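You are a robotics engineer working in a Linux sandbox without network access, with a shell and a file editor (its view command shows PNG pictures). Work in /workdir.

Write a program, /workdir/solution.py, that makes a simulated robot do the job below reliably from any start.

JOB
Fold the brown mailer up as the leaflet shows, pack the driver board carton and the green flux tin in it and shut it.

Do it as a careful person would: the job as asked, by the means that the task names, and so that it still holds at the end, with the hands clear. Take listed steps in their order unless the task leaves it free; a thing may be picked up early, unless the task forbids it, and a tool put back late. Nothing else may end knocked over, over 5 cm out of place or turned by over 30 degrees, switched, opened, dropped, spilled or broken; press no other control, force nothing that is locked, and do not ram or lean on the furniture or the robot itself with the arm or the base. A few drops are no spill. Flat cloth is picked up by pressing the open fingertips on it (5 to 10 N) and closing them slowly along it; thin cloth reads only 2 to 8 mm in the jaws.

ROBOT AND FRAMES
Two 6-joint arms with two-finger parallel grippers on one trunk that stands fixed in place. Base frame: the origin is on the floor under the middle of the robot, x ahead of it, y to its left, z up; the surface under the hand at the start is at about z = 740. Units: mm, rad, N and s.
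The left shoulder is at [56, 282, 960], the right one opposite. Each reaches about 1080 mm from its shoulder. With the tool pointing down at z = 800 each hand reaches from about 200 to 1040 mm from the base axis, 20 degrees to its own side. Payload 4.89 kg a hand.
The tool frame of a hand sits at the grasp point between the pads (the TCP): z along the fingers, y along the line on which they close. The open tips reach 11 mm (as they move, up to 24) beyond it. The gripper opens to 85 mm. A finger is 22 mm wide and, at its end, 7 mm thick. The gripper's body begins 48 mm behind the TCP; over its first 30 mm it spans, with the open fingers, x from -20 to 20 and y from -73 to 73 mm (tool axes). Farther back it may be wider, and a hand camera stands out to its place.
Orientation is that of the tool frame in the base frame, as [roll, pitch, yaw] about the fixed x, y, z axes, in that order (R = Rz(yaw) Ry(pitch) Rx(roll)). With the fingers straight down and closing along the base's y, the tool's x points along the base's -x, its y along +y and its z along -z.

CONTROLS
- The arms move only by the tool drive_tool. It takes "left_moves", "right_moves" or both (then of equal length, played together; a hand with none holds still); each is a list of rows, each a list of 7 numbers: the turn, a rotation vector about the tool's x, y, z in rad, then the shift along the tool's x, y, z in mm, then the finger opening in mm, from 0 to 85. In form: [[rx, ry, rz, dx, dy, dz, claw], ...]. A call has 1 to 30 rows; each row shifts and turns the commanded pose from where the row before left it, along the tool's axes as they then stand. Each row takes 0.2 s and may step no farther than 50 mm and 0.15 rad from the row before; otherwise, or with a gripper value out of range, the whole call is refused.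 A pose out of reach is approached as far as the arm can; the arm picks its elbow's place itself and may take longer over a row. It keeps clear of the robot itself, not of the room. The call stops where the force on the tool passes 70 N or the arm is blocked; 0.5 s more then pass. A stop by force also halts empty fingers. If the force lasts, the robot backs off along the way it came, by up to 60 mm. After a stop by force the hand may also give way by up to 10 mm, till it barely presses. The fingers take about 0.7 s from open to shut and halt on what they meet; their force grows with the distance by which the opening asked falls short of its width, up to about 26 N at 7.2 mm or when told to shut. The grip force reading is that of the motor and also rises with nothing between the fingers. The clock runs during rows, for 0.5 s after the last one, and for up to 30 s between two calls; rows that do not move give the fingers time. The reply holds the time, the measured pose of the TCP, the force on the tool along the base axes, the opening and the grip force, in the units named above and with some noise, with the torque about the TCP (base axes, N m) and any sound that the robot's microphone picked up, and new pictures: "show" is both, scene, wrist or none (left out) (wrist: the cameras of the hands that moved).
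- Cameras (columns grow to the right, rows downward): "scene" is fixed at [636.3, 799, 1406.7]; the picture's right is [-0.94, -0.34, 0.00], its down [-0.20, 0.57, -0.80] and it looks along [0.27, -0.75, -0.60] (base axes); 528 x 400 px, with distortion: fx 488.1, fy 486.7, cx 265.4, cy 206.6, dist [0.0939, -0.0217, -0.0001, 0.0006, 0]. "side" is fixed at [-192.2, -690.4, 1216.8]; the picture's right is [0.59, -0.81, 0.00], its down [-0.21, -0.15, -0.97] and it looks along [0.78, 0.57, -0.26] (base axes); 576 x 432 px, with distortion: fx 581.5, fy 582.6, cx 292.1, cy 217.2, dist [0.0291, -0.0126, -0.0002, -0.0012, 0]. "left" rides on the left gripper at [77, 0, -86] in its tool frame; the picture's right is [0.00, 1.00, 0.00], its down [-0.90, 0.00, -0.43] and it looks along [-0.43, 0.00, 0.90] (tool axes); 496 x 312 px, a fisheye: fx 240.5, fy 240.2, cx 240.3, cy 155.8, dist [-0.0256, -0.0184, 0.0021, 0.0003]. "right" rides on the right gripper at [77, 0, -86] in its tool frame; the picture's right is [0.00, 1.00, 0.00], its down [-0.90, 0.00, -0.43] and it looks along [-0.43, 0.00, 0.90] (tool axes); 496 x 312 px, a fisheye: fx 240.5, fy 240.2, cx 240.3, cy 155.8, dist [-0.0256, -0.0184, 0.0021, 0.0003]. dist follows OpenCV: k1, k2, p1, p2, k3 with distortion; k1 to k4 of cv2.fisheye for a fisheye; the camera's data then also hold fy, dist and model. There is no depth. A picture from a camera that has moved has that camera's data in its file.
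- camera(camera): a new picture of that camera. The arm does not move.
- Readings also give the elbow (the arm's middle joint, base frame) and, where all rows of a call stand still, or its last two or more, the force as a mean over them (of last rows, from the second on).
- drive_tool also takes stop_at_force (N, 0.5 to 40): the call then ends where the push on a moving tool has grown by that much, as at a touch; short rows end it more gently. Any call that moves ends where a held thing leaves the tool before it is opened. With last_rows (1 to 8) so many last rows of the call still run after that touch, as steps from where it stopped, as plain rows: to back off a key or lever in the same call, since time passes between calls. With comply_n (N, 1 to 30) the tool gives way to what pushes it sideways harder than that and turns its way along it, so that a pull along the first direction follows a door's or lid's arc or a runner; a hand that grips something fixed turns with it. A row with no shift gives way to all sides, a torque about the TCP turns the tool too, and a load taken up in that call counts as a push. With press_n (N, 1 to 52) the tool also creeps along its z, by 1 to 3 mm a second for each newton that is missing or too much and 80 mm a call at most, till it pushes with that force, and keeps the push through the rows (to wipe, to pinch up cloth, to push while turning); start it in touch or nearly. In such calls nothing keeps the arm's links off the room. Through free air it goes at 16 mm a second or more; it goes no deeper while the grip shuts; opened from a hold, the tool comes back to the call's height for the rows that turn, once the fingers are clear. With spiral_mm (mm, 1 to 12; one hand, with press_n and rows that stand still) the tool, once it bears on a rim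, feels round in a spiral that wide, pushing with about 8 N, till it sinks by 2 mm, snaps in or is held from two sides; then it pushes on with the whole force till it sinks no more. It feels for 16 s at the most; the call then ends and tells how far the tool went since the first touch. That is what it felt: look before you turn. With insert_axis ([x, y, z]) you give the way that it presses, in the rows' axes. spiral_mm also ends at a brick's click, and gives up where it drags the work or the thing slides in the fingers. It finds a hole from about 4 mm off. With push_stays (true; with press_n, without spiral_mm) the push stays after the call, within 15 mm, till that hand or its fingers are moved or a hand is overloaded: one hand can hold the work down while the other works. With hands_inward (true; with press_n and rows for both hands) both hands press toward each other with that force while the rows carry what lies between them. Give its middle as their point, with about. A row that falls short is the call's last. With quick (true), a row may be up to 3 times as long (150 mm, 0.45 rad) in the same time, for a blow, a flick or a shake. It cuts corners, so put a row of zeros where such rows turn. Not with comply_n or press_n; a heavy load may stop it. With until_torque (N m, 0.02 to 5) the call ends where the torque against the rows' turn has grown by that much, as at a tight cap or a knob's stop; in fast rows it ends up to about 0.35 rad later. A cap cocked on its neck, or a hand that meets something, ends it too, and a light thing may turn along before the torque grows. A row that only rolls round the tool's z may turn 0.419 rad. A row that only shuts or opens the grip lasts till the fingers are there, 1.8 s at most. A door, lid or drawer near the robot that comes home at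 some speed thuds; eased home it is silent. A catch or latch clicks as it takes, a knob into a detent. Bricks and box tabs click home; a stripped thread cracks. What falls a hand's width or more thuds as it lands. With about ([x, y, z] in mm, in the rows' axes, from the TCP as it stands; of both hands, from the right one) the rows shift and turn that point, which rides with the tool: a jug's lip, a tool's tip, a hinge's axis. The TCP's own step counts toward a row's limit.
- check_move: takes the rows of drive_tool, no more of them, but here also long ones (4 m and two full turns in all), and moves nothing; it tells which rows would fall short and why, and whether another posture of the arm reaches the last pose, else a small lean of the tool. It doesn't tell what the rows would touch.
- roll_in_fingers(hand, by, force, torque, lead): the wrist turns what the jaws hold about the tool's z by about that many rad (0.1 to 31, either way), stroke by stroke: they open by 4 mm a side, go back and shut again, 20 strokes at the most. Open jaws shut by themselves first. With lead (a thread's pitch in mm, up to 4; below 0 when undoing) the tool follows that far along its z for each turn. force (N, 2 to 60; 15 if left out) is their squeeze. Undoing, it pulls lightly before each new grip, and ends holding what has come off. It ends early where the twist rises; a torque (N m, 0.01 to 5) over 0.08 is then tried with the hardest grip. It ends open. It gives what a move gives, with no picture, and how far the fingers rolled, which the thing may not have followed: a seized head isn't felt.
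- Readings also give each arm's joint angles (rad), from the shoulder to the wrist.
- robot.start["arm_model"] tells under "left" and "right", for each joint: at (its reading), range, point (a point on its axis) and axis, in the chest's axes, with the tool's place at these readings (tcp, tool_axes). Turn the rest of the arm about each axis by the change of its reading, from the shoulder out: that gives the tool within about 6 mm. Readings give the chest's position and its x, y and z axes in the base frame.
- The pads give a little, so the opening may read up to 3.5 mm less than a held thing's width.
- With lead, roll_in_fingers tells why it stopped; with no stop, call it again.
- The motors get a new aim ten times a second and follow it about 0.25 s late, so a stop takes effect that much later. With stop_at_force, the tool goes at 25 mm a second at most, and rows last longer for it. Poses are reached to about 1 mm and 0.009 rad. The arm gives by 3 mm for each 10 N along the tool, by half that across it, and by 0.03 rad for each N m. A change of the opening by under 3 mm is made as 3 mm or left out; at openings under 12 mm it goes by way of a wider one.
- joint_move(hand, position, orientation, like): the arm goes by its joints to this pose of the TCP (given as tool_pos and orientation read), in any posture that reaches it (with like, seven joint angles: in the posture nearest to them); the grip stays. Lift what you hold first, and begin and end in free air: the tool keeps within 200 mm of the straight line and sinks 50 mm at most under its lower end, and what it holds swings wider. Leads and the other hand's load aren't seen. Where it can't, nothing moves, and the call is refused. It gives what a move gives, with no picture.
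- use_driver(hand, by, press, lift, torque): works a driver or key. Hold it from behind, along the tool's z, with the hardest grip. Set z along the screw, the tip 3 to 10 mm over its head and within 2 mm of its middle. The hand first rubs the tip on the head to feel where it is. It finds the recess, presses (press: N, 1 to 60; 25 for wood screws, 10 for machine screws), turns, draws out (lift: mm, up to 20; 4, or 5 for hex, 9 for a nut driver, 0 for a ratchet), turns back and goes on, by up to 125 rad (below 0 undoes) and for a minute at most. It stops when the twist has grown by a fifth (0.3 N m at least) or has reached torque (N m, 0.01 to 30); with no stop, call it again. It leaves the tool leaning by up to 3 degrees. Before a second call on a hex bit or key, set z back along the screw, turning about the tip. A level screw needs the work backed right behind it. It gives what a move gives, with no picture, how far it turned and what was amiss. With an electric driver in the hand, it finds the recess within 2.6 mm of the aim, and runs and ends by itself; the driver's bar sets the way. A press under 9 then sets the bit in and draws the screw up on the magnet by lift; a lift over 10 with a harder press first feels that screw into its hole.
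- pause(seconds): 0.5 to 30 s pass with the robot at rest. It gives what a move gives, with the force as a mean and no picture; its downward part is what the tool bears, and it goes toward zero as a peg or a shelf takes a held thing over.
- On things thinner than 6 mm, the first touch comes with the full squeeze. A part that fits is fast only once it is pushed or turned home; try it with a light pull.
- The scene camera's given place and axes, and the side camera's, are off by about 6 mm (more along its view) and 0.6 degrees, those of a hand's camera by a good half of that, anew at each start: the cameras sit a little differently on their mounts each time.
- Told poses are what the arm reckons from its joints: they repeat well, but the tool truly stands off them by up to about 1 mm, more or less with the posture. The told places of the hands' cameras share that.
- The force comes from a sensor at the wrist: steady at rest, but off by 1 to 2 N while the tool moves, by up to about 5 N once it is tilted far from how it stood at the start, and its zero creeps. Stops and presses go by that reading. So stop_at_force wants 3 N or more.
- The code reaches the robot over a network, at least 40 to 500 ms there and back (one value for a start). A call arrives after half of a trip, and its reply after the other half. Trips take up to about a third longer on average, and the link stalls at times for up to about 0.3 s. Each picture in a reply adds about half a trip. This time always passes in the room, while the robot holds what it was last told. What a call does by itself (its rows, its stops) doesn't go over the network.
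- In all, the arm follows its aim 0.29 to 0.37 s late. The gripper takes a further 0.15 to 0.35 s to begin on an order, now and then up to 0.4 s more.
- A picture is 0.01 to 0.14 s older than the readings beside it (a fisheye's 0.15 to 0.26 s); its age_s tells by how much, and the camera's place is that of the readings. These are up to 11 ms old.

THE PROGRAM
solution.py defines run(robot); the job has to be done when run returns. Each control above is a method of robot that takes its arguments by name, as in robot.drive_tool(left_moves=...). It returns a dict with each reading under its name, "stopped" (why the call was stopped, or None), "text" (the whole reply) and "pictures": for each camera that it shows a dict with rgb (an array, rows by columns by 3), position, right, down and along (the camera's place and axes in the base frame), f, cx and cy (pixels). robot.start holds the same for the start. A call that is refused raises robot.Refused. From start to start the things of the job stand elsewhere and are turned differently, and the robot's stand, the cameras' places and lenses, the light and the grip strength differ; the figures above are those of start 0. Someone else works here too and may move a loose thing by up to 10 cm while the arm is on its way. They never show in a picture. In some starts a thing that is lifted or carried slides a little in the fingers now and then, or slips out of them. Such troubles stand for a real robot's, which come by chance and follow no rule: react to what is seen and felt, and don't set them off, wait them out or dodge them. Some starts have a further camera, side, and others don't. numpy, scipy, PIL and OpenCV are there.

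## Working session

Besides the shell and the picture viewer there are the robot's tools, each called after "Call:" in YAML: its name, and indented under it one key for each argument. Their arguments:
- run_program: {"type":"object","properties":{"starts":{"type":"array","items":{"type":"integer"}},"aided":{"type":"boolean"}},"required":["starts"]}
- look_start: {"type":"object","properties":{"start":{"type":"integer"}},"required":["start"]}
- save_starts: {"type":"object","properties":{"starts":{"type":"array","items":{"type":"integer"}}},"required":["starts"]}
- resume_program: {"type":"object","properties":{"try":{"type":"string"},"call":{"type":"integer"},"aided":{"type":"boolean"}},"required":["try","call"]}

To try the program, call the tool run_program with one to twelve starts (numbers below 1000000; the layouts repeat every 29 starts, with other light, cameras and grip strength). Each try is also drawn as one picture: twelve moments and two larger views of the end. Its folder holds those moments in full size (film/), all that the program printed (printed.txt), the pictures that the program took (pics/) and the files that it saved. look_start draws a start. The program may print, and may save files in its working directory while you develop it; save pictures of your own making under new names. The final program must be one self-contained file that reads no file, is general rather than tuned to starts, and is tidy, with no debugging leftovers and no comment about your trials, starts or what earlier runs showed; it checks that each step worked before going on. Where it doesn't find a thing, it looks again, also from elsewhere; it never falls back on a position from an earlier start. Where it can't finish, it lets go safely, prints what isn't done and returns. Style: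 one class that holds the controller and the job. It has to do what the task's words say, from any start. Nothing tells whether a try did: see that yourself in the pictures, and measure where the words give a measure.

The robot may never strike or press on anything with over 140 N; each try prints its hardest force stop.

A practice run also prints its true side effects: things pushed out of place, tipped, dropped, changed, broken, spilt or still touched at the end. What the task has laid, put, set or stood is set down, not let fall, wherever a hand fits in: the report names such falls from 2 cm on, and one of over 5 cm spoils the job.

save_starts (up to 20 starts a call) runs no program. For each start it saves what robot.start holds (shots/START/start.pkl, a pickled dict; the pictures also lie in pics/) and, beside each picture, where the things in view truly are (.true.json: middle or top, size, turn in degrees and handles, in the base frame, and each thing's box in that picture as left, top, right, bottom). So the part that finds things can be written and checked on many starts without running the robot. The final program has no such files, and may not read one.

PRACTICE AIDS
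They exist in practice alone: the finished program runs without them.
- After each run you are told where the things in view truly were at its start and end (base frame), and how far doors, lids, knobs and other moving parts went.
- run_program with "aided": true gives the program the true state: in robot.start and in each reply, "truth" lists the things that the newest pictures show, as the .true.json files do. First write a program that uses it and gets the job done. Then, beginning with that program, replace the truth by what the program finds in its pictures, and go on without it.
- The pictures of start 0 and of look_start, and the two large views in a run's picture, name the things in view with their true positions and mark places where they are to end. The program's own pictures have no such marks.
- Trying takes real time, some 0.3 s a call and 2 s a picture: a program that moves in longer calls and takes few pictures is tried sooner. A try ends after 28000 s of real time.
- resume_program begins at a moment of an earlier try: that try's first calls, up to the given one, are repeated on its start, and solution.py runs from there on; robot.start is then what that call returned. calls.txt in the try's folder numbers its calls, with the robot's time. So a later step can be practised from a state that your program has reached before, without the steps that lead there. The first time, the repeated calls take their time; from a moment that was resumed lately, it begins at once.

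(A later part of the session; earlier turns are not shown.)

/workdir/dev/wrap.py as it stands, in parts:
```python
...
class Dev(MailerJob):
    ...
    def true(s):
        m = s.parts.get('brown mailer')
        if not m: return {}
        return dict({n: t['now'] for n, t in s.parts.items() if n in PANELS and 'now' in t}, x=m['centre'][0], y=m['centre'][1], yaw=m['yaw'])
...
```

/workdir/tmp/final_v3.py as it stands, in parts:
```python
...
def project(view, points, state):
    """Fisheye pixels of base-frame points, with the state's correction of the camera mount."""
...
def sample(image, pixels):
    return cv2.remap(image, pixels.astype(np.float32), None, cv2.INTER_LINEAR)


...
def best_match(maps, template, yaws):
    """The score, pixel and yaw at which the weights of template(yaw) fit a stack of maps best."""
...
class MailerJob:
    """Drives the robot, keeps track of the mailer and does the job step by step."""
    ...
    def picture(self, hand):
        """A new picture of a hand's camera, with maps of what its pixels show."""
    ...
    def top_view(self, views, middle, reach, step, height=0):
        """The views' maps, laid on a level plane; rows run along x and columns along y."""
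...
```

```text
truly, parts that move: brown mailer left front ear turns from 90 (shut) to 0 (open) degrees: -0 at the start, -45 to 153.8 on the way, 89.5 at the end; brown mailer front wall turns from 90 (shut) to 0 (open) degrees: 0 at the start, -2.4 to 151.1 on the way, 89.1 at the end; brown mailer left outer wall turns from 90 (shut) to 0 (open) degrees: -0 at the start, -0 to 90.3 on the way, 89.5 at the end; brown mailer left wall top turns from 90 (shut) to 0 (open) degrees: 0 at the start, 0 to 99 on the way, 91.9 at the end; brown mailer left inner wall turns from 90 (shut) to 0 (open) degrees: 0 at the start, 0 to 109.1 on the way, 87.4 at the end; brown mailer right inner wall turns from 90 (shut) to 0 (open) degrees: 0 at the start, 0 to 108.4 on the way, 87.2 at the end; brown mailer right front ear turns from 90 (shut) to 0 (open) degrees: -0 at the start, -45 to 153.5 on the way, 89.5 at the end; brown mailer right outer wall turns from 90 (shut) to 0 (open) degrees: -0 at the start, -0.1 to 90.4 on the way, 89.5 at the end
The mailer is folded, packed and shut.

start 3021: the program ran to its end; ended at 568 s after 225 calls; force stops 0; side effects: none; picture: runs/058_start3021/film.png
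truly, at the start (base frame, mm): brown mailer middle [707.0, 183.0, 741.0], turned -65.0 degrees; driver board carton middle [731.0, -139.0, 748.0], turned 86.0 degrees; brown mailer inside top [710.0, 184.0, 743.0], turned -65.0 degrees; green flux tin middle [947.0, -32.0, 748.0], turned 142.0 degrees; duster middle [699.0, -276.0, 757.0], its own corners [[765.0, -186.0, 741.0], [799.0, -281.0, 746.0], [630.0, -288.0, 749.0], [645.0, -199.0, 741.0]], 25% lying open; green wax stick middle [890.0, -240.0, 775.0], turned -90.0 degrees; blue polishing block middle [890.0, -310.0, 766.0], turned -90.0 degrees; brown mailer left outer wall middle [656.0, 294.0, 741.0], turned to -0.0 degrees (shut 90.0, open 0.0); brown mailer left wall top middle [642.0, 323.0, 741.0], turned to 0.0 degrees (shut 90.0, open 0.0); brown mailer left back ear middle [735.0, 322.0, 741.0], turned to 0.0 degrees (shut 90.0, open 0.0); brown mailer left inner wall middle [629.0, 352.0, 741.0], turned to 0.0 degrees (shut 90.0, open 0.0); brown mailer left front ear middle [582.0, 252.0, 741.0], turned to -0.0 degrees (shut 90.0, open 0.0); brown mailer back wall middle [784.0, 218.0, 741.0], turned to -0.0 degrees (shut 90.0, open 0.0); orange oil bottle middle [955.0, -270.0, 780.0], turned -90.0 degrees; metal polish bottle middle [955.0, -340.0, 781.0], turned -90.0 degrees; dusting brush middle [950.0, -200.0, 776.0], turned -90.0 degrees
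truly, at the end (base frame, mm): brown mailer middle [684.0, 186.0, 741.0], turned -90.0 degrees; driver board carton middle [683.0, 222.0, 751.0], turned 0.0 degrees; brown mailer inside top [688.0, 186.0, 743.0], turned -90.0 degrees; green flux tin middle [684.0, 151.0, 751.0], turned 112.0 degrees; brown mailer right wall top middle [684.0, 95.0, 799.0], turned to 91.2 degrees (shut 90.0, open 0.0); brown mailer left wall top middle [684.0, 276.0, 799.0], turned to 91.8 degrees (shut 90.0, open 0.0); brown mailer right front ear middle [652.0, 95.0, 770.0], turned to 89.5 degrees (shut 90.0, open 0.0); brown mailer left front ear middle [652.0, 276.0, 770.0], turned to 89.5 degrees (shut 90.0, open 0.0); brown mailer right outer wall middle [684.0, 92.0, 771.0], turned to 89.5 degrees (shut 90.0, open 0.0); brown mailer left outer wall middle [684.0, 279.0, 771.0], turned to 89.5 degrees (shut 90.0, open 0.0); brown mailer right inner wall middle [684.0, 99.0, 771.0], turned to 88.1 degrees (shut 90.0, open 0.0); brown mailer right lid wing middle [684.0, 107.0, 776.0], turned to 98.6 degrees (shut 90.0, open 0.0); brown mailer left lid wing middle [685.0, 265.0, 776.0], turned to 96.7 degrees (shut 90.0, open 0.0); brown mailer left inner wall middle [684.0, 272.0, 771.0], turned to 87.5 degrees (shut 90.0, open 0.0); brown mailer right back ear middle [715.0, 95.0, 769.0], turned to 89.5 degrees (shut 90.0, open 0.0); brown mailer left back ear middle [715.0, 276.0, 769.0], turned to 89.5 degrees (shut 90.0, open 0.0)
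truly, parts that move: brown mailer left outer wall turns from 90 (shut) to 0 (open) degrees: -0 at the start, -0 to 90.3 on the way, 89.5 at the end; brown mailer left wall top turns from 90 (shut) to 0 (open) degrees: 0 at the start, 0 to 99.1 on the way, 91.8 at the end; brown mailer left back ear turns from 90 (shut) to 0 (open) degrees: 0 at the start, -45.2 to 154.9 on the way, 89.5 at the end; brown mailer left inner wall turns from 90 (shut) to 0 (open) degrees: 0 at the start, 0 to 108.7 on the way, 87.5 at the end; brown mailer left front ear turns from 90 (shut) to 0 (open) degrees: -0 at the start, -50.2 to 154.3 on the way, 89.5 at the end; brown mailer back wall turns from 90 (shut) to 0 (open) degrees: -0 at the start, -0.8 to 153.1 on the way, 91.3 at the end; brown mailer front wall turns from 90 (shut) to 0 (open) degrees: 0 at the start, -2.4 to 152.5 on the way, 89.1 at the end; brown mailer right outer wall turns from 90 (shut) to 0 (open) degrees: -0 at the start, -0.1 to 90.4 on the way, 89.5 at the end
The mailer is folded, packed and shut.

start 3073: the program ran to its end; ended at 796 s after 308 calls; force stops 0; side effects: none; picture: runs/058_start3073/film.png
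truly, at the start (base frame, mm): brown mailer middle [731.0, 261.0, 741.0], turned 62.0 degrees; driver board carton middle [952.0, -17.0, 748.0], turned -98.0 degrees; brown mailer inside top [728.0, 263.0, 743.0], turned 62.0 degrees; green flux tin middle [628.0, -53.0, 748.0], turned 155.0 degrees; brown mailer lid middle [582.0, 341.0, 741.0], turned to -0.0 degrees (shut 90.0, open 0.0); brown mailer tuck flap middle [511.0, 379.0, 741.0], turned to -0.0 degrees (shut 90.0, open 0.0); duster middle [699.0, -176.0, 757.0], its own corners [[765.0, -86.0, 741.0], [799.0, -181.0, 746.0], [630.0, -188.0, 749.0], [645.0, -99.0, 741.0]], 25% lying open; brown mailer right lid wing middle [630.0, 433.0, 741.0], turned to 0.0 degrees (shut 90.0, open 0.0); brown mailer back wall middle [656.0, 302.0, 741.0], turned to -0.0 degrees (shut 90.0, open 0.0); brown mailer left lid wing middle [533.0, 250.0, 741.0], turned to 0.0 degrees (shut 90.0, open 0.0); brown mailer right back ear middle [711.0, 402.0, 741.0], turned to 0.0 degrees (shut 90.0, open 0.0); brown mailer left back ear middle [603.0, 200.0, 741.0], turned to 0.0 degrees (shut 90.0, open 0.0); brown mailer left inner wall middle [644.0, 97.0, 741.0], turned to 0.0 degrees (shut 90.0, open 0.0); brown mailer right outer wall middle [789.0, 369.0, 741.0], turned to -0.0 degrees (shut 90.0, open 0.0); brown mailer left wall top middle [659.0, 125.0, 741.0], turned to 0.0 degrees (shut 90.0, open 0.0); brown mailer right wall top middle [804.0, 398.0, 741.0], turned to 0.0 degrees (shut 90.0, open 0.0)
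truly, at the end (base frame, mm): brown mailer middle [687.0, 184.0, 741.0], turned -90.0 degrees; driver board carton middle [685.0, 223.0, 751.0], turned -179.0 degrees; brown mailer inside top [691.0, 184.0, 743.0], turned -90.0 degrees; green flux tin middle [688.0, 151.0, 751.0], turned 107.0 degrees; brown mailer right wall top middle [687.0, 94.0, 799.0], turned to 91.3 degrees (shut 90.0, open 0.0); brown mailer left wall top middle [687.0, 274.0, 800.0], turned to 89.3 degrees (shut 90.0, open 0.0); brown mailer right front ear middle [655.0, 94.0, 770.0], turned to 89.5 degrees (shut 90.0, open 0.0); brown mailer left front ear middle [655.0, 274.0, 770.0], turned to 89.5 degrees (shut 90.0, open 0.0); brown mailer right outer wall middle [687.0, 91.0, 771.0], turned to 89.5 degrees (shut 90.0, open 0.0); brown mailer left outer wall middle [687.0, 278.0, 771.0], turned to 89.5 degrees (shut 90.0, open 0.0); brown mailer right inner wall middle [687.0, 98.0, 771.0], turned to 88.0 degrees (shut 90.0, open 0.0); brown mailer right lid wing middle [687.0, 106.0, 776.0], turned to 99.5 degrees (shut 90.0, open 0.0); brown mailer left inner wall middle [687.0, 271.0, 771.0], turned to 90.0 degrees (shut 90.0, open 0.0); brown mailer left lid wing middle [687.0, 263.0, 776.0], turned to 97.7 degrees (shut 90.0, open 0.0); brown mailer right back ear middle [718.0, 94.0, 769.0], turned to 89.5 degrees (shut 90.0, open 0.0); brown mailer left back ear middle [718.0, 274.0, 769.0], turned to 89.5 degrees (shut 90.0, open 0.0)
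truly, parts that move: brown mailer lid turns from 90 (shut) to 0 (open) degrees: -0 at the start, -8.1 to 91.1 on the way, 91.1 at the end; brown mailer tuck flap turns from 90 (shut) to 0 (open) degrees: -0 at the start, -0 to 113.6 on the way, 88.5 at the end; brown mailer right lid wing turns from 90 (shut) to 0 (open) degrees: 0 at the start, 0 to 172 on the way, 99.5 at the end; brown mailer back wall turns from 90 (shut) to 0 (open) degrees: -0 at the start, -0.7 to 152.9 on the way, 91.3 at the end; brown mailer left lid wing turns from 90 (shut) to 0 (open) degrees: 0 at the start, 0 to 169.6 on the way, 97.7 at the end; brown mailer right back ear turns from 90 (shut) to 0 (open) degrees: 0 at the start, -44.6 to 151.9 on the way, 89.5 at the end; brown mailer left back ear turns from 90 (shut) to 0 (open) degrees: 0 at the start, -44.6 to 154.6 on the way, 89.5 at the end; brown mailer left inner wall turns from 90 (shut) to 0 (open) degrees: 0 at the start, 0 to 107.7 on the way, 90 at the end
Trying again, as the green flux tin is not in the fingers.
The mailer is folded, packed and shut.

start 3016: the program ran to its end; ended at 664 s after 257 calls; force stops 0; side effects: none; picture: runs/058_start3016/film.png
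truly, at the start (base frame, mm): brown mailer middle [824.0, 223.0, 741.0], turned 135.0 degrees; driver board carton middle [660.0, -75.0, 748.0], turned 8.0 degrees; brown mailer inside top [821.0, 220.0, 743.0], turned 135.0 degrees; green flux tin middle [816.0, -208.0, 748.0], turned -89.0 degrees; duster middle [699.0, -276.0, 757.0], its own corners [[765.0, -186.0, 741.0], [799.0, -281.0, 746.0], [630.0, -288.0, 749.0], [645.0, -199.0, 741.0]], 25% lying open; brown mailer right inner wall middle [691.0, 354.0, 741.0], turned to 0.0 degrees (shut 90.0, open 0.0); brown mailer right wall top middle [714.0, 332.0, 741.0], turned to 0.0 degrees (shut 90.0, open 0.0); brown mailer right outer wall middle [737.0, 309.0, 741.0], turned to -0.0 degrees (shut 90.0, open 0.0); brown mailer right back ear middle [683.0, 244.0, 741.0], turned to 0.0 degrees (shut 90.0, open 0.0); brown mailer right front ear middle [801.0, 363.0, 741.0], turned to -0.0 degrees (shut 90.0, open 0.0); brown mailer tuck flap middle [648.0, 45.0, 741.0], turned to -0.0 degrees (shut 90.0, open 0.0); green wax stick middle [890.0, -240.0, 775.0], turned -90.0 degrees; brown mailer right lid wing middle [630.0, 174.0, 741.0], turned to 0.0 degrees (shut 90.0, open 0.0); brown mailer left lid wing middle [777.0, 29.0, 741.0], turned to 0.0 degrees (shut 90.0, open 0.0); blue polishing block middle [890.0, -310.0, 766.0], turned -90.0 degrees; brown mailer lid middle [704.0, 102.0, 741.0], turned to -0.0 degrees (shut 90.0, open 0.0)
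truly, at the end (base frame, mm): brown mailer middle [687.0, 187.0, 741.0], turned -90.0 degrees; driver board carton middle [683.0, 224.0, 751.0], turned 1.0 degrees; brown mailer inside top [691.0, 187.0, 743.0], turned -90.0 degrees; green flux tin middle [688.0, 152.0, 751.0], turned -102.0 degrees; brown mailer right wall top middle [688.0, 96.0, 799.0], turned to 91.3 degrees (shut 90.0, open 0.0); brown mailer left wall top middle [686.0, 277.0, 799.0], turned to 91.9 degrees (shut 90.0, open 0.0); brown mailer right front ear middle [656.0, 96.0, 770.0], turned to 89.5 degrees (shut 90.0, open 0.0); brown mailer left front ear middle [654.0, 277.0, 770.0], turned to 89.5 degrees (shut 90.0, open 0.0); brown mailer right outer wall middle [688.0, 93.0, 771.0], turned to 89.5 degrees (shut 90.0, open 0.0); brown mailer left outer wall middle [686.0, 280.0, 771.0], turned to 89.5 degrees (shut 90.0, open 0.0); brown mailer right lid wing middle [688.0, 107.0, 776.0], turned to 96.7 degrees (shut 90.0, open 0.0); brown mailer right inner wall middle [688.0, 100.0, 771.0], turned to 88.0 degrees (shut 90.0, open 0.0); brown mailer left lid wing middle [687.0, 266.0, 776.0], turned to 96.9 degrees (shut 90.0, open 0.0); brown mailer left inner wall middle [686.0, 273.0, 771.0], turned to 87.4 degrees (shut 90.0, open 0.0); brown mailer right back ear middle [719.0, 97.0, 769.0], turned to 89.5 degrees (shut 90.0, open 0.0); brown mailer left back ear middle [717.0, 277.0, 769.0], turned to 89.5 degrees (shut 90.0, open 0.0)
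truly, parts that move: brown mailer right inner wall turns from 90 (shut) to 0 (open) degrees: 0 at the start, 0 to 108.9 on the way, 88 at the end; brown mailer right wall top turns from 90 (shut) to 0 (open) degrees: 0 at the start, -1.3 to 98.8 on the way, 91.3 at the end; brown mailer right outer wall turns from 90 (shut) to 0 (open) degrees: -0 at the start, -0.1 to 90.4 on the way, 89.5 at the end; brown mailer right back ear turns from 90 (shut) to 0 (open) degrees: 0 at the start, -49.6 to 152.3 on the way, 89.5 at the end; brown mailer right front ear turns from 90 (shut) to 0 (open) degrees: -0 at the start, -49.9 to 155.6 on the way, 89.5 at the end; brown mailer tuck flap turns from 90 (shut) to 0 (open) degrees: -0 at the start, -0 to 117.9 on the way, 88.5 at the end; brown mailer right lid wing turns from 90 (shut) to 0 (open) degrees: 0 at the start, 0 to 169.5 on the way, 96.7 at the end; brown mailer left lid wing turns from 90 (shut) to 0 (open) degrees: 0 at the start, 0 to 168.7 on the way, 96.9 at the end
The mailer is folded, packed and shut.

start 3040: the program ran to its end; ended at 705 s after 275 calls; force stops 0; side effects: none; picture: runs/058_start3040/film.png
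truly, at the start (base frame, mm): brown mailer middle [794.0, 308.0, 741.0], turned -180.0 degrees; driver board carton middle [660.0, 24.0, 748.0], turned 26.0 degrees; brown mailer inside top [794.0, 304.0, 743.0], turned -180.0 degrees; green flux tin middle [767.0, -57.0, 748.0], turned -32.0 degrees; duster middle [699.0, -276.0, 757.0], its own corners [[765.0, -186.0, 741.0], [799.0, -281.0, 746.0], [630.0, -288.0, 749.0], [645.0, -199.0, 741.0]], 25% lying open; brown mailer right inner wall middle [608.0, 306.0, 741.0], turned to -0.0 degrees (shut 90.0, open 0.0); brown mailer right wall top middle [640.0, 307.0, 741.0], turned to -0.0 degrees (shut 90.0, open 0.0); brown mailer right front ear middle [679.0, 391.0, 741.0], turned to -0.0 degrees (shut 90.0, open 0.0); brown mailer right outer wall middle [672.0, 307.0, 741.0], turned to -0.0 degrees (shut 90.0, open 0.0); green wax stick middle [890.0, -240.0, 775.0], turned -90.0 degrees; brown mailer tuck flap middle [796.0, 58.0, 741.0], turned to -0.0 degrees (shut 90.0, open 0.0); brown mailer right back ear middle [680.0, 223.0, 741.0], turned to 0.0 degrees (shut 90.0, open 0.0); blue polishing block middle [890.0, -310.0, 766.0], turned -90.0 degrees; dusting brush middle [950.0, -200.0, 776.0], turned -90.0 degrees; brown mailer right lid wing middle [692.0, 136.0, 741.0], turned to 0.0 degrees (shut 90.0, open 0.0); orange oil bottle middle [955.0, -270.0, 780.0], turned -90.0 degrees
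truly, at the end (base frame, mm): brown mailer middle [684.0, 184.0, 741.0], turned -90.0 degrees; driver board carton middle [684.0, 220.0, 751.0], turned -1.0 degrees; brown mailer inside top [688.0, 184.0, 743.0], turned -90.0 degrees; green flux tin middle [685.0, 148.0, 751.0], turned -81.0 degrees; brown mailer right wall top middle [685.0, 93.0, 800.0], turned to 81.4 degrees (shut 90.0, open 0.0); brown mailer left wall top middle [684.0, 274.0, 799.0], turned to 92.1 degrees (shut 90.0, open 0.0); brown mailer right front ear middle [653.0, 93.0, 770.0], turned to 89.5 degrees (shut 90.0, open 0.0); brown mailer left front ear middle [652.0, 274.0, 770.0], turned to 89.5 degrees (shut 90.0, open 0.0); brown mailer right outer wall middle [685.0, 90.0, 771.0], turned to 89.6 degrees (shut 90.0, open 0.0); brown mailer left outer wall middle [684.0, 277.0, 771.0], turned to 89.5 degrees (shut 90.0, open 0.0); brown mailer right inner wall middle [685.0, 97.0, 772.0], turned to 97.8 degrees (shut 90.0, open 0.0); brown mailer right lid wing middle [685.0, 104.0, 776.0], turned to 96.7 degrees (shut 90.0, open 0.0); brown mailer left lid wing middle [684.0, 264.0, 776.0], turned to 95.3 degrees (shut 90.0, open 0.0); brown mailer left inner wall middle [684.0, 270.0, 771.0], turned to 87.2 degrees (shut 90.0, open 0.0); brown mailer right back ear middle [716.0, 93.0, 769.0], turned to 89.5 degrees (shut 90.0, open 0.0); brown mailer left back ear middle [715.0, 274.0, 769.0], turned to 89.5 degrees (shut 90.0, open 0.0)
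truly, parts that move: brown mailer right inner wall turns from 90 (shut) to 0 (open) degrees: -0 at the start, -0 to 109 on the way, 97.8 at the end; brown mailer right wall top turns from 90 (shut) to 0 (open) degrees: -0 at the start, -1.4 to 98.7 on the way, 81.4 at the end; brown mailer right front ear turns from 90 (shut) to 0 (open) degrees: -0 at the start, -50.9 to 153.5 on the way, 89.5 at the end; brown mailer right outer wall turns from 90 (shut) to 0 (open) degrees: -0 at the start, -0.1 to 90.4 on the way, 89.6 at the end; brown mailer tuck flap turns from 90 (shut) to 0 (open) degrees: -0 at the start, -0 to 120.9 on the way, 88.5 at the end; brown mailer right back ear turns from 90 (shut) to 0 (open) degrees: 0 at the start, -41.3 to 151.4 on the way, 89.5 at the end; brown mailer right lid wing turns from 90 (shut) to 0 (open) degrees: 0 at the start, 0 to 168.2 on the way, 96.7 at the end; brown mailer back wall turns from 90 (shut) to 0 (open) degrees: -0 at the start, -0.7 to 152 on the way, 91.3 at the end
The mailer is folded, packed and shut.
```

```bash
cd /workdir && python3 - <<'E'
import cv2,numpy as np,glob,os
for r,a in((3030,-125),(3073,-100)):
    L=[l.split() for l in open(f'runs/058_start{r}/calls.txt')]
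    t=0; out=[]
    for n,tt,_,k in (l[:4] for l in L):
        out.append(f'[C{n}]' if k=='camera' else f'{float(tt)-t:.1f}'); t=float(tt)
    print(' '.join(out[a:]))
    print(' '.join(os.path.basename(f)[:-4] for f in sorted(glob.glob(f'runs/058_start{r}/pics/*.png'))[-42:]))
E
grep -n "def find_item" -B1 -A48 src/c_see.py src/d_look.py | cut -d- -f3- | cut -c1-125
```

```text
2.8 [C222] 3.2 [C224] [C225] 2.3 [C227] [C228] 2.6 1.2 3.3 [C232] 1.7 2.1 2.5 1.5 1.7 2.3 1.5 2.9 2.9 [C242] 7.9 2.9 [C245] 3.2 3.6 [C248] 3.1 [C250] [C251] 2.3 [C253] [C254] 2.6 2.8 [C257] 3.1 [C259] [C260] 2.5 [C262] [C263] 2.7 1.1 3.7 [C267] 1.7 2.1 2.5 1.5 1.7 2.3 1.5 3.7 2.9 [C277] 7.9 2.9 [C280] 3.2 3.6 [C283] 3.1 [C285] [C286] 2.3 [C288] [C289] 2.7 2.8 [C292] 3.1 [C294] [C295] 2.2 [C297] [C298] 2.6 1.2 3.7 [C302] 1.7 2.1 2.5 1.5 1.7 2.1 1.5 3.5 2.9 [C312] 8.3 2.9 [C315] 3.4 3.6 [C318] 3.1 [C320] [C321] 2.2 [C323] [C324] 3.2 2.8 [C327] 3.1 [C329] [C330] 2.3 [C332] [C333] 2.6 1.2 3.3 [C337] 1.7 2.1 2.9 1.5 1.7 2.3 2.3 2.9
269_left 270_right 274_right 285_left 288_left 291_right 293_left 294_right 296_left 297_right 301_right 303_left 304_right 306_left 307_right 311_right 322_left 325_left 328_right 330_left 331_right 333_left 334_right 337_right 340_left 341_right 343_left 344_right 348_right 358_left 362_left 365_right 367_left 368_right 370_left 371_right 374_right 376_left 377_right 379_left 380_right 384_right
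2.1 2.1 1.5 2.1 2.8 [C214] 3.1 3.4 [C217] 2.3 [C219] 1.7 3.9 [C222] 2.1 2.1 2.2 1.7 3.3 2.5 2.1 1.7 2.7 [C232] 2.4 [C234] 1.3 3.3 [C237] 1.6 2.1 2.3 1.7 2.0 1.5 1.5 1.7 1.5 2.2 3.0 [C249] 7.7 2.9 [C252] 3.2 3.2 [C255] 2.3 [C257] 1.7 2.3 [C260] 2.0 2.1 2.3 1.7 5.0 3.0 2.4 2.1 3.1 2.9 [C271] 3.2 3.3 [C274] 3.2 2.9 [C277] 2.1 [C279] 1.3 2.5 [C282] 2.3 2.1 2.3 1.7 4.0 2.9 2.5 2.2 3.3 2.9 [C293] 3.2 4.2 1.5 4.8 2.9 7.6 2.3 5.5 3.2 1.5 3.7 3.6 5.4 [C307] 5.5
042_left 052_left 062_left 070_left 078_left 085_left 088_left 090_left 093_left 096_right 099_right 107_left 124_left 136_left 147_left 155_left 168_right 194_left 206_left 222_left 230_left 237_left 250_right 257_left 260_right 262_right 266_right 276_right 278_right 282_right 294_left 297_left 301_right 303_right 306_right 318_left 321_left 324_right 326_right 329_right 341_left 356_left

src/c_see.py:170:    def find_item(self, name, views, middle, reach, height=ITEM_HEIGHT):
        """The place and yaw of the carton or the tin within reach of middle, or None."""
        def match(views, middle, reach, step, yaws):
            top = self.top_view(views, middle, reach + 50, step, height)
            span = np.arange(-54, 55, step)
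            gx, gy = np.meshgrid(span, span, indexing='ij')

            def carton(yaw):
                c, s = cos_sin(yaw)
                along, across = gx * c + gy * s, gy * c - gx * s
                top_face = (np.abs(along) < 39) & (np.abs(across) < 24)
                around = (np.abs(along) < 46) & (np.abs(across) < 31)
                band = top_face & (across > 10)
                return [4.0 * band - around, 1.5 * (top_face & ~band) - 0.75 * around, -1.0 * top_face]

            def tin(_):
                radius = np.hypot(gx, gy)
                return [2.0 * (radius < 25.5) - (radius < 38)]

            if name == CARTON:
                score, pixel, yaw = best_match([top['blue'], top['white'], top['card']], carton, yaws)
            else:
                score, pixel, yaw = best_match([top['green']], tin, [0])
            return score, top['grid'][pixel], yaw, views

        by_hand = [[view for view in views if view['hand'] == hand] for hand in SIDE]
        _, place, yaw, views = max((match(group, middle, reach, 3, range(0, 360, 8)) for group in by_hand if group),
                                   key=lambda result: result[0])
        score, place, yaw, _ = match(views, place, 10, 1, yaw + np.arange(-8, 9, 2))
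        return (place, yaw) if score > 0.5 else None
```

```bash
cd /workdir && python3 - <<'E'
import cv2,numpy as np,glob
d='runs/058_start3030/pics/'
print(' '.join(f.split('/')[-1][:-4] for f in sorted(glob.glob(d+'*.png'))[-58:-40]))
ims=[]
for n in ('291_right','293_left','294_right','301_right','307_right','311_right'):
    im=cv2.imread(d+n+'.png'); cv2.putText(im,n,(5,20),0,.6,(0,255,255),1); ims.append(im)
cv2.imwrite('tmp/m2.png',np.vstack([np.hstack(ims[:3]),np.hstack(ims[3:])]))
E
cat src/c_see.py | sed -n 1,100p
```

```text
206_left 220_right 227_left 231_right 233_right 236_right 248_left 251_left 254_right 256_left 257_right 259_left 260_right 264_right 266_left 267_right 269_left 270_right

    # ---- seeing ----

    def picture(self, hand):
        """A new picture of a hand's camera, with maps of what its pixels show."""
        reply = self.robot.camera(camera=hand)
        view = dict(reply['pictures'][hand], hand=hand)
        view['axes'] = np.column_stack([view['right'], view['down'], view['along']])
        log = np.log(cv2.GaussianBlur(view['rgb'].astype(np.float32), (0, 0), 0.7) + 4)
        red, green, blue = log.transpose(2, 0, 1)
        colour = np.dstack([red - blue, green - (red + blue) / 2, log.mean(axis=2)])
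        known = self.unhidden(view)

        grid = np.stack(np.meshgrid(np.arange(650, 950, 5), np.arange(-250, 350, 5), TABLE_Z), -1)[:, :, 0]
        pixels = project(view, grid, self.state)
        on_table = sample(colour, pixels)[sample(known, pixels) > 0.9]
        if hand not in self.table_tint:
            self.table_tint[hand] = self.find_table_tint(on_table)
        tint = self.table_tint[hand]
        bare = on_table[np.linalg.norm(on_table[:, :2] - tint, axis=1) < 0.07, 2]
        level = np.median(bare) if len(bare) > 30 else np.median(colour[known > 0, 2])
        warm, greenish, light = (colour - vec(*tint, level)).astype(np.float32).transpose(2, 0, 1)

        known *= light > -1.3
        neutral = ramp(np.hypot(warm, 2 * greenish), 0.17, 0.09)
        maps = {
            'card': ramp(warm, 0.33, 0.45) * ramp(warm, 1.05, 0.85) * ramp(greenish, -0.02, 0.02),
            'table': neutral * ramp(light, 0.3, 0.15),
            'white': neutral * np.maximum(ramp(light, 0.1, 0.28), ramp(colour[..., 2], 5.45, 5.52)),
            'green': ramp(greenish - 0.5 * np.maximum(warm, 0), 0.06, 0.16),
            'blue': ramp(warm, -0.2, -0.45) * ramp(greenish, 0.2, 0.1),
        }
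        view.update({name: m * known for name, m in maps.items()}, known=known,
                    tinge=np.exp(red) - np.exp(blue + np.float32(tint[0])))
        return view

    @staticmethod
    def find_table_tint(colours):
        """The table's tint: the coolest one that covers a good share of the work area."""
        if len(colours) < 500:
            raise RuntimeError('the table is not in view')
        warm = colours[:, 0]
        levels = np.percentile(warm, np.arange(1, 100))
        share = (np.abs(warm - levels[:, None]) < 0.04).mean(axis=1)
        level = levels[np.argmax(share > 0.3 * share.max())]
        return np.median(colours[np.abs(warm - level) < 0.1, :2], axis=0)

    def unhidden(self, view):
        """1 where a picture shows the room, 0 where it shows a hand or lies outside the lens."""
        rows, columns = np.indices(view['rgb'].shape[:2])
        hidden = (np.hypot(columns - view['cx'], rows - view['cy']) > 0.98 * view['f']).astype(np.uint8)
        for hand in SIDE:
            position, axes = self.measured(hand)
            for i, block in enumerate(hand_blocks(self.gap(hand))):
                corners = block @ axes.T + position
                if (hand, i) != (view['hand'], 1) and ((corners - view['position']) @ view['along']).max() > 0:
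                    dense = ((corners + corners[:, None]) / 2).reshape(-1, 3)
                    fill(hidden, cv2.convexHull(project(view, dense, self.state).astype(np.float32)))
        return 1 - cv2.dilate(hidden, np.ones((5, 5), np.uint8)).astype(np.float32)

    def top_view(self, views, middle, reach, step, height=0):
        """The views' maps, laid on a level plane; rows run along x and columns along y."""
        span = np.arange(-reach, reach + step / 2, step)
        grid = np.stack(np.meshgrid(middle[0] + span, middle[1] + span, TABLE_Z + height, indexing='ij'), -1)[:, :, 0]
        pixels = [project(view, grid, self.state) for view in views]
        top = {name: sum(sample(view[name], p) for view, p in zip(views, pixels))
               for name in ('known', 'card', 'table', 'white', 'green', 'blue')}
        count = np.maximum(top['known'], 1)
        return dict({name: m / count for name, m in top.items()}, grid=grid[..., :2])

    def find_edge(self, views):
        """Measures the x of the table's front edge, which the robot faces squarely."""
        top = self.top_view(views, (640, 60), 330, 1)
        table = top['table']
        floor = top['known'] - table - top['card']
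        step = np.r_[-np.ones(30), 0, np.ones(30)]
        contrast = np.correlate((table - floor).mean(axis=1), step, 'same')
        row = 150 + np.argmax(contrast[150:-150])
        band = slice(row - 15, row + 16)
        clean = (top['known'][band].min(axis=0) > 0.9) & (table[row + 8:row + 30].mean(axis=0) > 0.8) \
            & (top['card'][row - 30:row - 15].mean(axis=0) < 0.2)
        if clean.sum() < 30:
            return False
        profile = np.median(table[band, clean], axis=1)
        inside = ramp(profile, profile[:8].mean(), profile[-8:].mean())
        self.edge = top['grid'][row + 15, 0, 0] + 0.5 - inside.sum()
        return True

    def search_mailer(self, views, middle, reach, turn):
        """Sets the mailer's pose to the one, within reach and turn, that covers the most card."""
        step = 4
        top = self.top_view(views, middle, reach + 290, step, CARD)
        here = vec(self.state['x'], self.state['y'], 0)
        eye = np.mean([view['position'] for view in views], axis=0)

        def template(yaw):
            shape = np.zeros((161, 161), np.uint8)
            for rim in panel_rims(dict(self.state, yaw=yaw)):
                rays = rim[:, 0] - eye
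                shadow = eye + rays * (TABLE_Z + CARD - eye[2]) / rays[:, 2:]
```

View /workdir/tmp/m2.png

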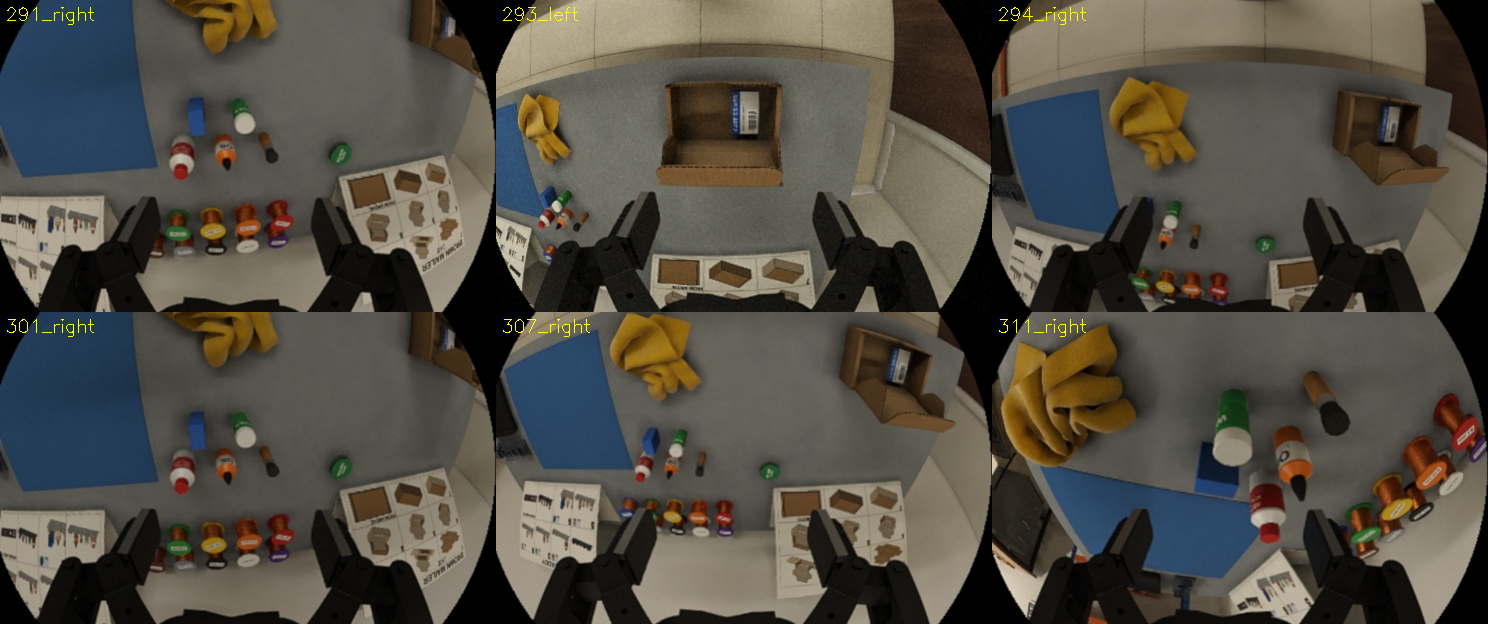

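```bash
cd /workdir && cat runs/058_start3030/pics/311_right.json; echo; ls runs/058_start3030/pics | head -12 | tr '\n' ' '; ls dev; grep -n "def best_match" -A16 src/a_head.py; grep -n "def project" -A16 src/a_head.py; cat src/d_look.py | sed -n 1,75p; ls shots | wc -l
```

```text
{"position": [856.8, -135.8, 928.3], "right": [0.9658, 0.2591, -0.0049], "down": [0.1781, -0.6501, 0.7388], "along": [0.1882, -0.7143, -0.674], "f": 240.5, "cx": 240.3, "cy": 155.8, "fy": 240.2, "dist": [-0.0256, -0.0184, 0.0021, 0.0003], "model": "fisheye", "age_s": 0.192}
000_left.json 000_left.png 000_right.json 000_right.png 000_scene.json 000_scene.png 000_side.json 000_side.png 002_left.json 002_left.png 003_right.json 003_right.png dry.py
dry2.py
e1.py
e2.py
e3.py
e4.py
e5.py
e6.py
geo.py
kin.py
lib.py
lib_030.py
wrap.py
217:def best_match(maps, template, yaws):
218-    """The score, pixel and yaw at which the weights of template(yaw) fit a stack of maps best."""
219-    best = (-np.inf, None, None)
220-    for yaw in yaws:
221-        weights = np.array(template(yaw), np.float32)
222-        scores = sum(cv2.filter2D(m, -1, w, borderType=cv2.BORDER_CONSTANT) for m, w in zip(maps, weights))
223-        pixel = np.unravel_index(np.argmax(scores), scores.shape)
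224-        score = scores[pixel] / np.maximum(weights, 0).sum()
225-        if score > best[0]:
226-            best = (score, pixel, yaw)
227-    return best
188:def project(view, points, state):
189-    """Fisheye pixels of base-frame points, with the state's correction of the camera mount."""
190-    mount = vec(*(state[view['hand'], i] for i in range(6)))
191-    local = ((points - view['position']) @ view['axes'] - mount[:3]) @ cv2.Rodrigues(np.radians(mount[3:]))[0]
192-    radius = np.hypot(local[..., 0], local[..., 1]) + 1e-9
193-    theta = np.arctan2(radius, local[..., 2])
194-    scale = theta * np.polyval([*view['dist'][::-1], 1], theta ** 2) / radius
195-    return local[..., :2] * scale[..., None] * (view['f'], view['fy']) + (view['cx'], view['cy'])
196-
197-
198-def sample(image, pixels):
199-    return cv2.remap(image, pixels.astype(np.float32), None, cv2.INTER_LINEAR)
200-
201-
202-def fill(image, pixels):
203-    cv2.fillPoly(image, [np.round(pixels * 16).astype(np.int32)], 1, shift=4)
204-

    @staticmethod
    def mount_leeway():
        return {(hand, i): 3 if i < 3 else 0.35 for hand in SIDE for i in range(6)}

    def look(self, hand, place, target, camera_side):
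        self.move(hand, camera_pose(place, target, camera_side), hold=3)
        return self.picture(hand)

    def look_from(self, hand, place, target, camera_side):
        """A picture from a place in the box frame."""
        return self.look(hand, self.point(*place), self.point(*target), self.box_axes() @ camera_side)

    def survey(self, aside=0):
        """Pictures of the whole work area, by both hands."""
        views = []
        for x in (670, 850):
            self.drive({hand: [camera_pose(vec(595, y + aside, 1180), vec(x, y + aside, TABLE_Z), -X)]
                        for hand, y in ((LEFT, 205), (RIGHT, -120))}, hold=3)
            views += [self.picture(hand) for hand in SIDE]
        return views

    def find_things(self):
        """Finds the table's edge, the flat mailer, the carton and the tin."""
        views = []
        for aside in (0, -70, 70):
            views += self.survey(aside)
            self.search_mailer(views, (790, 150), 260, 180)
            self.items = {name: self.find_item(name, views, (820, 20), 340) for name in ITEM_WIDTH}
            if self.fit_mailer(views, POSE_LEEWAY) > 0.25 and self.find_edge(views) and all(self.items.values()):
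                return views
        raise RuntimeError('the mailer, the carton, the tin or the edge of the table is not to be seen')

    def find_blank(self, middle):
        """Measures the pose of the flat mailer, which is expected about middle."""
        target = vec(middle[0] + 30, middle[1], TABLE_Z)
        self.drive({LEFT: [camera_pose(vec(min(target[0] - 60, 700), target[1], 1140), target, -X)],
                    RIGHT: [self.resting(RIGHT)]}, hold=3)
        views = [self.picture(LEFT)]
        self.search_mailer(views, middle, 160, 180)
        if self.fit_mailer(views, POSE_LEEWAY) < 0.4:
            self.find_things()

    def calibrate(self):
        """Fits the cameras' mounts, the flat mailer's pose and the table's edge to views all round."""
        views = [self.look_from(hand, place, (0, 40, 0), side) for hand, place, side in (
            (LEFT, (70, 40, 380), X), (LEFT, (0, 20, 330), -Y), (LEFT, (-70, 40, 380), -X))]
        self.move(LEFT, self.resting(LEFT))
        views += [self.look_from(RIGHT, place, (20, 20, 0), side) for place, side in (
            ((130, -90, 310), -Y), ((200, 0, 310), X))]
        self.move(RIGHT, self.resting(RIGHT))
        if self.fit_mailer(views, {**POSE_LEEWAY, **self.mount_leeway()}) < 0.6 or not self.find_edge(views):
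            raise RuntimeError('the mailer does not match its outline')

    def inspect(self, station, *creases):
        """Measures the mailer's pose and the given creases from one of four stations. Returns the view."""
        hand, place, *aim = {
            'above': (LEFT, (0, -120, 420), (0, 20, 60), -Y),
            'level': (LEFT, (-290, -20, 190), (0, 0, 50), Z),
            LEFT: (LEFT, (-200, -10, 330), (-60, 0, 30), -X),
            RIGHT: (RIGHT, (200, -10, 330), (60, 0, 30), X)}[station]
        for aside in (vec(0, 0, 0), vec(0, -30, 90)):
            view = self.look_from(hand, place + aside, *aim)
            if self.fit_folds(view, creases):
                return view
        raise RuntimeError('the mailer is not to be seen')

    def fit_folds(self, view, creases):
        """Fits the pose and the creases to a view, the given ones at any angle. Tells if they match."""
        def cover(state):
            shape = np.zeros(view['known'].shape, np.uint8)
            for rim in panel_rims(state):
                fill(shape, project(view, rim[:, 0], state))
            change = sum(abs(state[crease] - expected[crease]) for crease in creases)
            return np.sum(cv2.dilate(shape, None) * (2 * view['card'] - view['known'])) - 3 * change
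29
```

```bash
cd /workdir && cat > dev/items.py <<'E'
import sys,json,glob,os,re,importlib.util,numpy as np,cv2,pickle
from scipy.spatial.transform import Rotation
def load(path):
    sp=importlib.util.spec_from_file_location('m',path); m=importlib.util.module_from_spec(sp); sp.loader.exec_module(m); return m
START=pickle.load(open('/workdir/shots/0/start.pkl','rb'))
class Rb:
    start=START
    def camera(s,camera): return s.reply
def job(m):
    r=Rb(); j=m.MailerJob(r); j.reading=dict(START); return j
def view(j,f):
    hand=f[:-4].split('_')[-1]; p=json.load(open(f[:-4]+'.json')); p={k:(np.array(v) if isinstance(v,list) else v) for k,v in p.items()}
    p['rgb']=cv2.imread(f)[:,:,::-1].copy()
    C=np.column_stack([p['right'],p['down'],p['along']]); T=np.array([[0,1,0],[-.9026,0,-.4305],[-.4305,0,.9026]]).T
    R=C@T.T; u,_,vt=np.linalg.svd(R); R=u@vt
    j.reading[hand+'_tool_pos']=p['position']-R@[77,0,-86]; j.reading[hand+'_orientation']=Rotation.from_matrix(R).as_euler('xyz'); j.reading[hand+'_finger_gap']=85
    o='left' if hand=='right' else 'right'; j.reading[o+'_tool_pos']=[0,0,3000]; j.reading[o+'_orientation']=[0,0,0]
    j.robot.reply={'pictures':{hand:p}}
    return j.picture(hand)
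def truth(layout):
    out={}
    for f in glob.glob(f'/workdir/shots/{layout}/pics/*.true.json'):
        t=json.load(open(f)); t=t if isinstance(t,list) else t.get('things',t)
        for e in t: out[e['name']]=e
    return out
E
python3 - <<'E'
import sys; sys.path.insert(0,'/workdir/dev')
from items import *
t=truth(14); print([k for k in t if 'mailer' not in k]); print(t['green flux tin'],t['green wax stick'])
m=load('/workdir/tmp/final_v3.py'); j=job(m)
d='/workdir/runs/058_start3030/pics/'
V={n:view(j,d+n+'.png') for n in ('002_left','003_right','005_left','006_right','254_right','291_right','294_right','297_right','307_right','311_right')}
rows=[]
for n in ('003_right','006_right','254_right','294_right','297_right','311_right'):
    r=[]
    for c in ((998,-37),(895,-245)):
        top=j.top_view([V[n]],c,60,1,17)
        span=np.arange(-54,55); gx,gy=np.meshgrid(span,span); rad=np.hypot(gx,gy)
        s,px,_=m.best_match([top['green']],lambda _:[2.0*(rad<25.5)-(rad<38)],[0]); print(n,c,round(s,2),top['grid'][px],end=' | ')
        grid=np.dstack([top['grid'],np.full(top['green'].shape,757.)])
        rgb=m.sample(V[n]['rgb'],m.project(V[n],grid,j.state))[:,:,::-1]
        r+=[rgb,(np.dstack([top['white'],top['green'],top['known']*.4])*255).astype(np.uint8)]
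    print(); rows.append(np.vstack(r))
cv2.imwrite('/workdir/tmp/m2.png',cv2.resize(np.hstack(rows),None,fx=1.5,fy=1.5))
E
```

```text
['driver board carton', 'green flux tin', 'duster']Traceback (most recent call last):
  File "<stdin>", line 3, in <module>
KeyError: 'green wax stick'
```

View /workdir/tmp/m2.png

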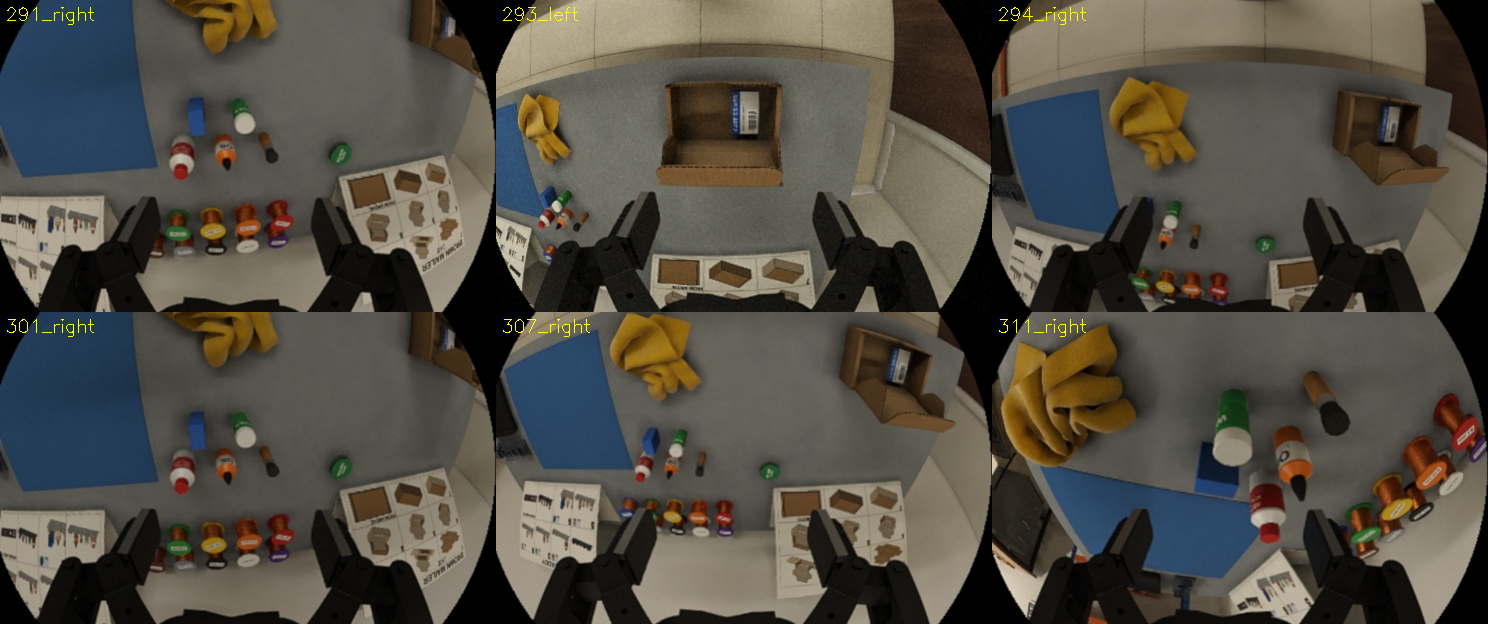

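```bash
cd /workdir && python3 - <<'E'
import sys; sys.path.insert(0,'/workdir/dev')
from items import *
t=truth(14); print(t['green flux tin'])
m=load('/workdir/tmp/final_v3.py'); j=job(m)
d='/workdir/runs/058_start3030/pics/'
V={n:view(j,d+n+'.png') for n in ('002_left','003_right','005_left','006_right','254_right','291_right','294_right','297_right','307_right','311_right')}
rows=[]
for n in ('003_right','006_right','254_right','294_right','297_right','311_right'):
    r=[]
    for c in ((998,-37),(895,-245)):
        top=j.top_view([V[n]],c,60,1,17)
        span=np.arange(-54,55); gx,gy=np.meshgrid(span,span); rad=np.hypot(gx,gy)
        s,px,_=m.best_match([top['green']],lambda _:[2.0*(rad<25.5)-(rad<38)],[0]); print(n,c,round(s,2),top['grid'][px],end=' | ')
        grid=np.dstack([top['grid'],np.full(top['green'].shape,757.)])
        rgb=m.sample(V[n]['rgb'],m.project(V[n],grid,j.state))[:,:,::-1]
        r+=[rgb,(np.dstack([top['white'],top['green'],top['known']*.4])*255).astype(np.uint8)]
    print(); rows.append(np.vstack(r))
cv2.imwrite('/workdir/tmp/m3.png',cv2.resize(np.hstack(rows),None,fx=1.5,fy=1.5))
E
```

```text
{'name': 'green flux tin', 'centre': [998.0, -37.0, 748.0], 'size': [51.0, 51.0, 17.0], 'yaw': 173.0, 'tilt': 0, 'foot_top_z': [740.0, 757.0]}Traceback (most recent call last):
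  File "<stdin>", line 6, in <module>
  File "/workdir/dev/items.py", line 12, in view
    hand=f[:-4].split('_')[-1]; p=json.load(open(f[:-4]+'.json')); p={k:(np.array(v) if isinstance(v,list) else v) for k,v in p.items()}
                                            ~~~~^^^^^^^^^^^^^^^^
FileNotFoundError: [Errno 2] No such file or directory: '/workdir/runs/058_start3030/pics/005_left.json'
```

View /workdir/tmp/m3.png

```text
The path /workdir/tmp/m3.png does not exist. Please provide a valid path.
```

```bash
cd /workdir && ls runs/058_start3030/pics/*.png | head -14 | xargs -n1 basename | tr '\n' ' '; cat > tmp/t1.py <<'E'
import sys; sys.path.insert(0,'/workdir/dev')
from items import *
m=load('/workdir/tmp/final_v3.py'); j=job(m)
d='/workdir/runs/058_start3030/pics/'
F=[f for f in sorted(glob.glob(d+'*.png')) if '000_' not in f]
V={f[len(d):-4]:view(j,f) for f in F[:4]+[d+n+'.png' for n in('254_right','291_right','294_right','297_right','307_right','311_right')]}
rows=[]
for n in [k for k in V if 'right' in k]:
    r=[]
    for c in ((998,-37),(895,-245)):
        top=j.top_view([V[n]],c,60,1,17)
        span=np.arange(-54,55); gx,gy=np.meshgrid(span,span); rad=np.hypot(gx,gy)
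        s,px,_=m.best_match([top['green']],lambda _:[2.0*(rad<25.5)-(rad<38)],[0]); print(n,c,round(s,2),top['grid'][px],end=' | ')
        grid=np.dstack([top['grid'],np.full(top['green'].shape,757.)])
        rgb=m.sample(V[n]['rgb'],m.project(V[n],grid,j.state))[:,:,::-1]
        r+=[rgb,(np.dstack([top['white'],top['green'],top['known']*.4])*255).astype(np.uint8)]
    print(); rows.append(np.vstack(r))
cv2.imwrite('/workdir/tmp/m3.png',cv2.resize(np.hstack(rows),None,fx=1.3,fy=1.3))
E
python3 tmp/t1.py
```

```text
000_left.png 000_right.png 000_scene.png 000_side.png 002_left.png 003_right.png 006_left.png 007_right.png 010_right.png 014_right.png 027_left.png 028_right.png 030_left.png 031_right.png 003_right (998, -37) 0.72 [986. -40.] | 003_right (895, -245) 0.63 [ 890. -241.] | 
007_right (998, -37) 0.63 [996. -39.] | 007_right (895, -245) 0.64 [ 892. -241.] | 
254_right (998, -37) 0.67 [997. -41.] | 254_right (895, -245) 0.4 [ 887. -243.] | 
291_right (998, -37) 0.68 [996. -42.] | 291_right (895, -245) 0.39 [ 885. -246.] | 
294_right (998, -37) 0.66 [985. -40.] | 294_right (895, -245) 0.64 [ 889. -244.] | 
297_right (998, -37) 0.62 [997. -39.] | 297_right (895, -245) 0.64 [ 891. -244.] | 
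307_right (998, -37) 0.62 [997. -39.] | 307_right (895, -245) 0.64 [ 891. -244.] | 
311_right (998, -37) 0.0 [938. -97.] | 311_right (895, -245) 0.56 [ 887. -250.] | 
```

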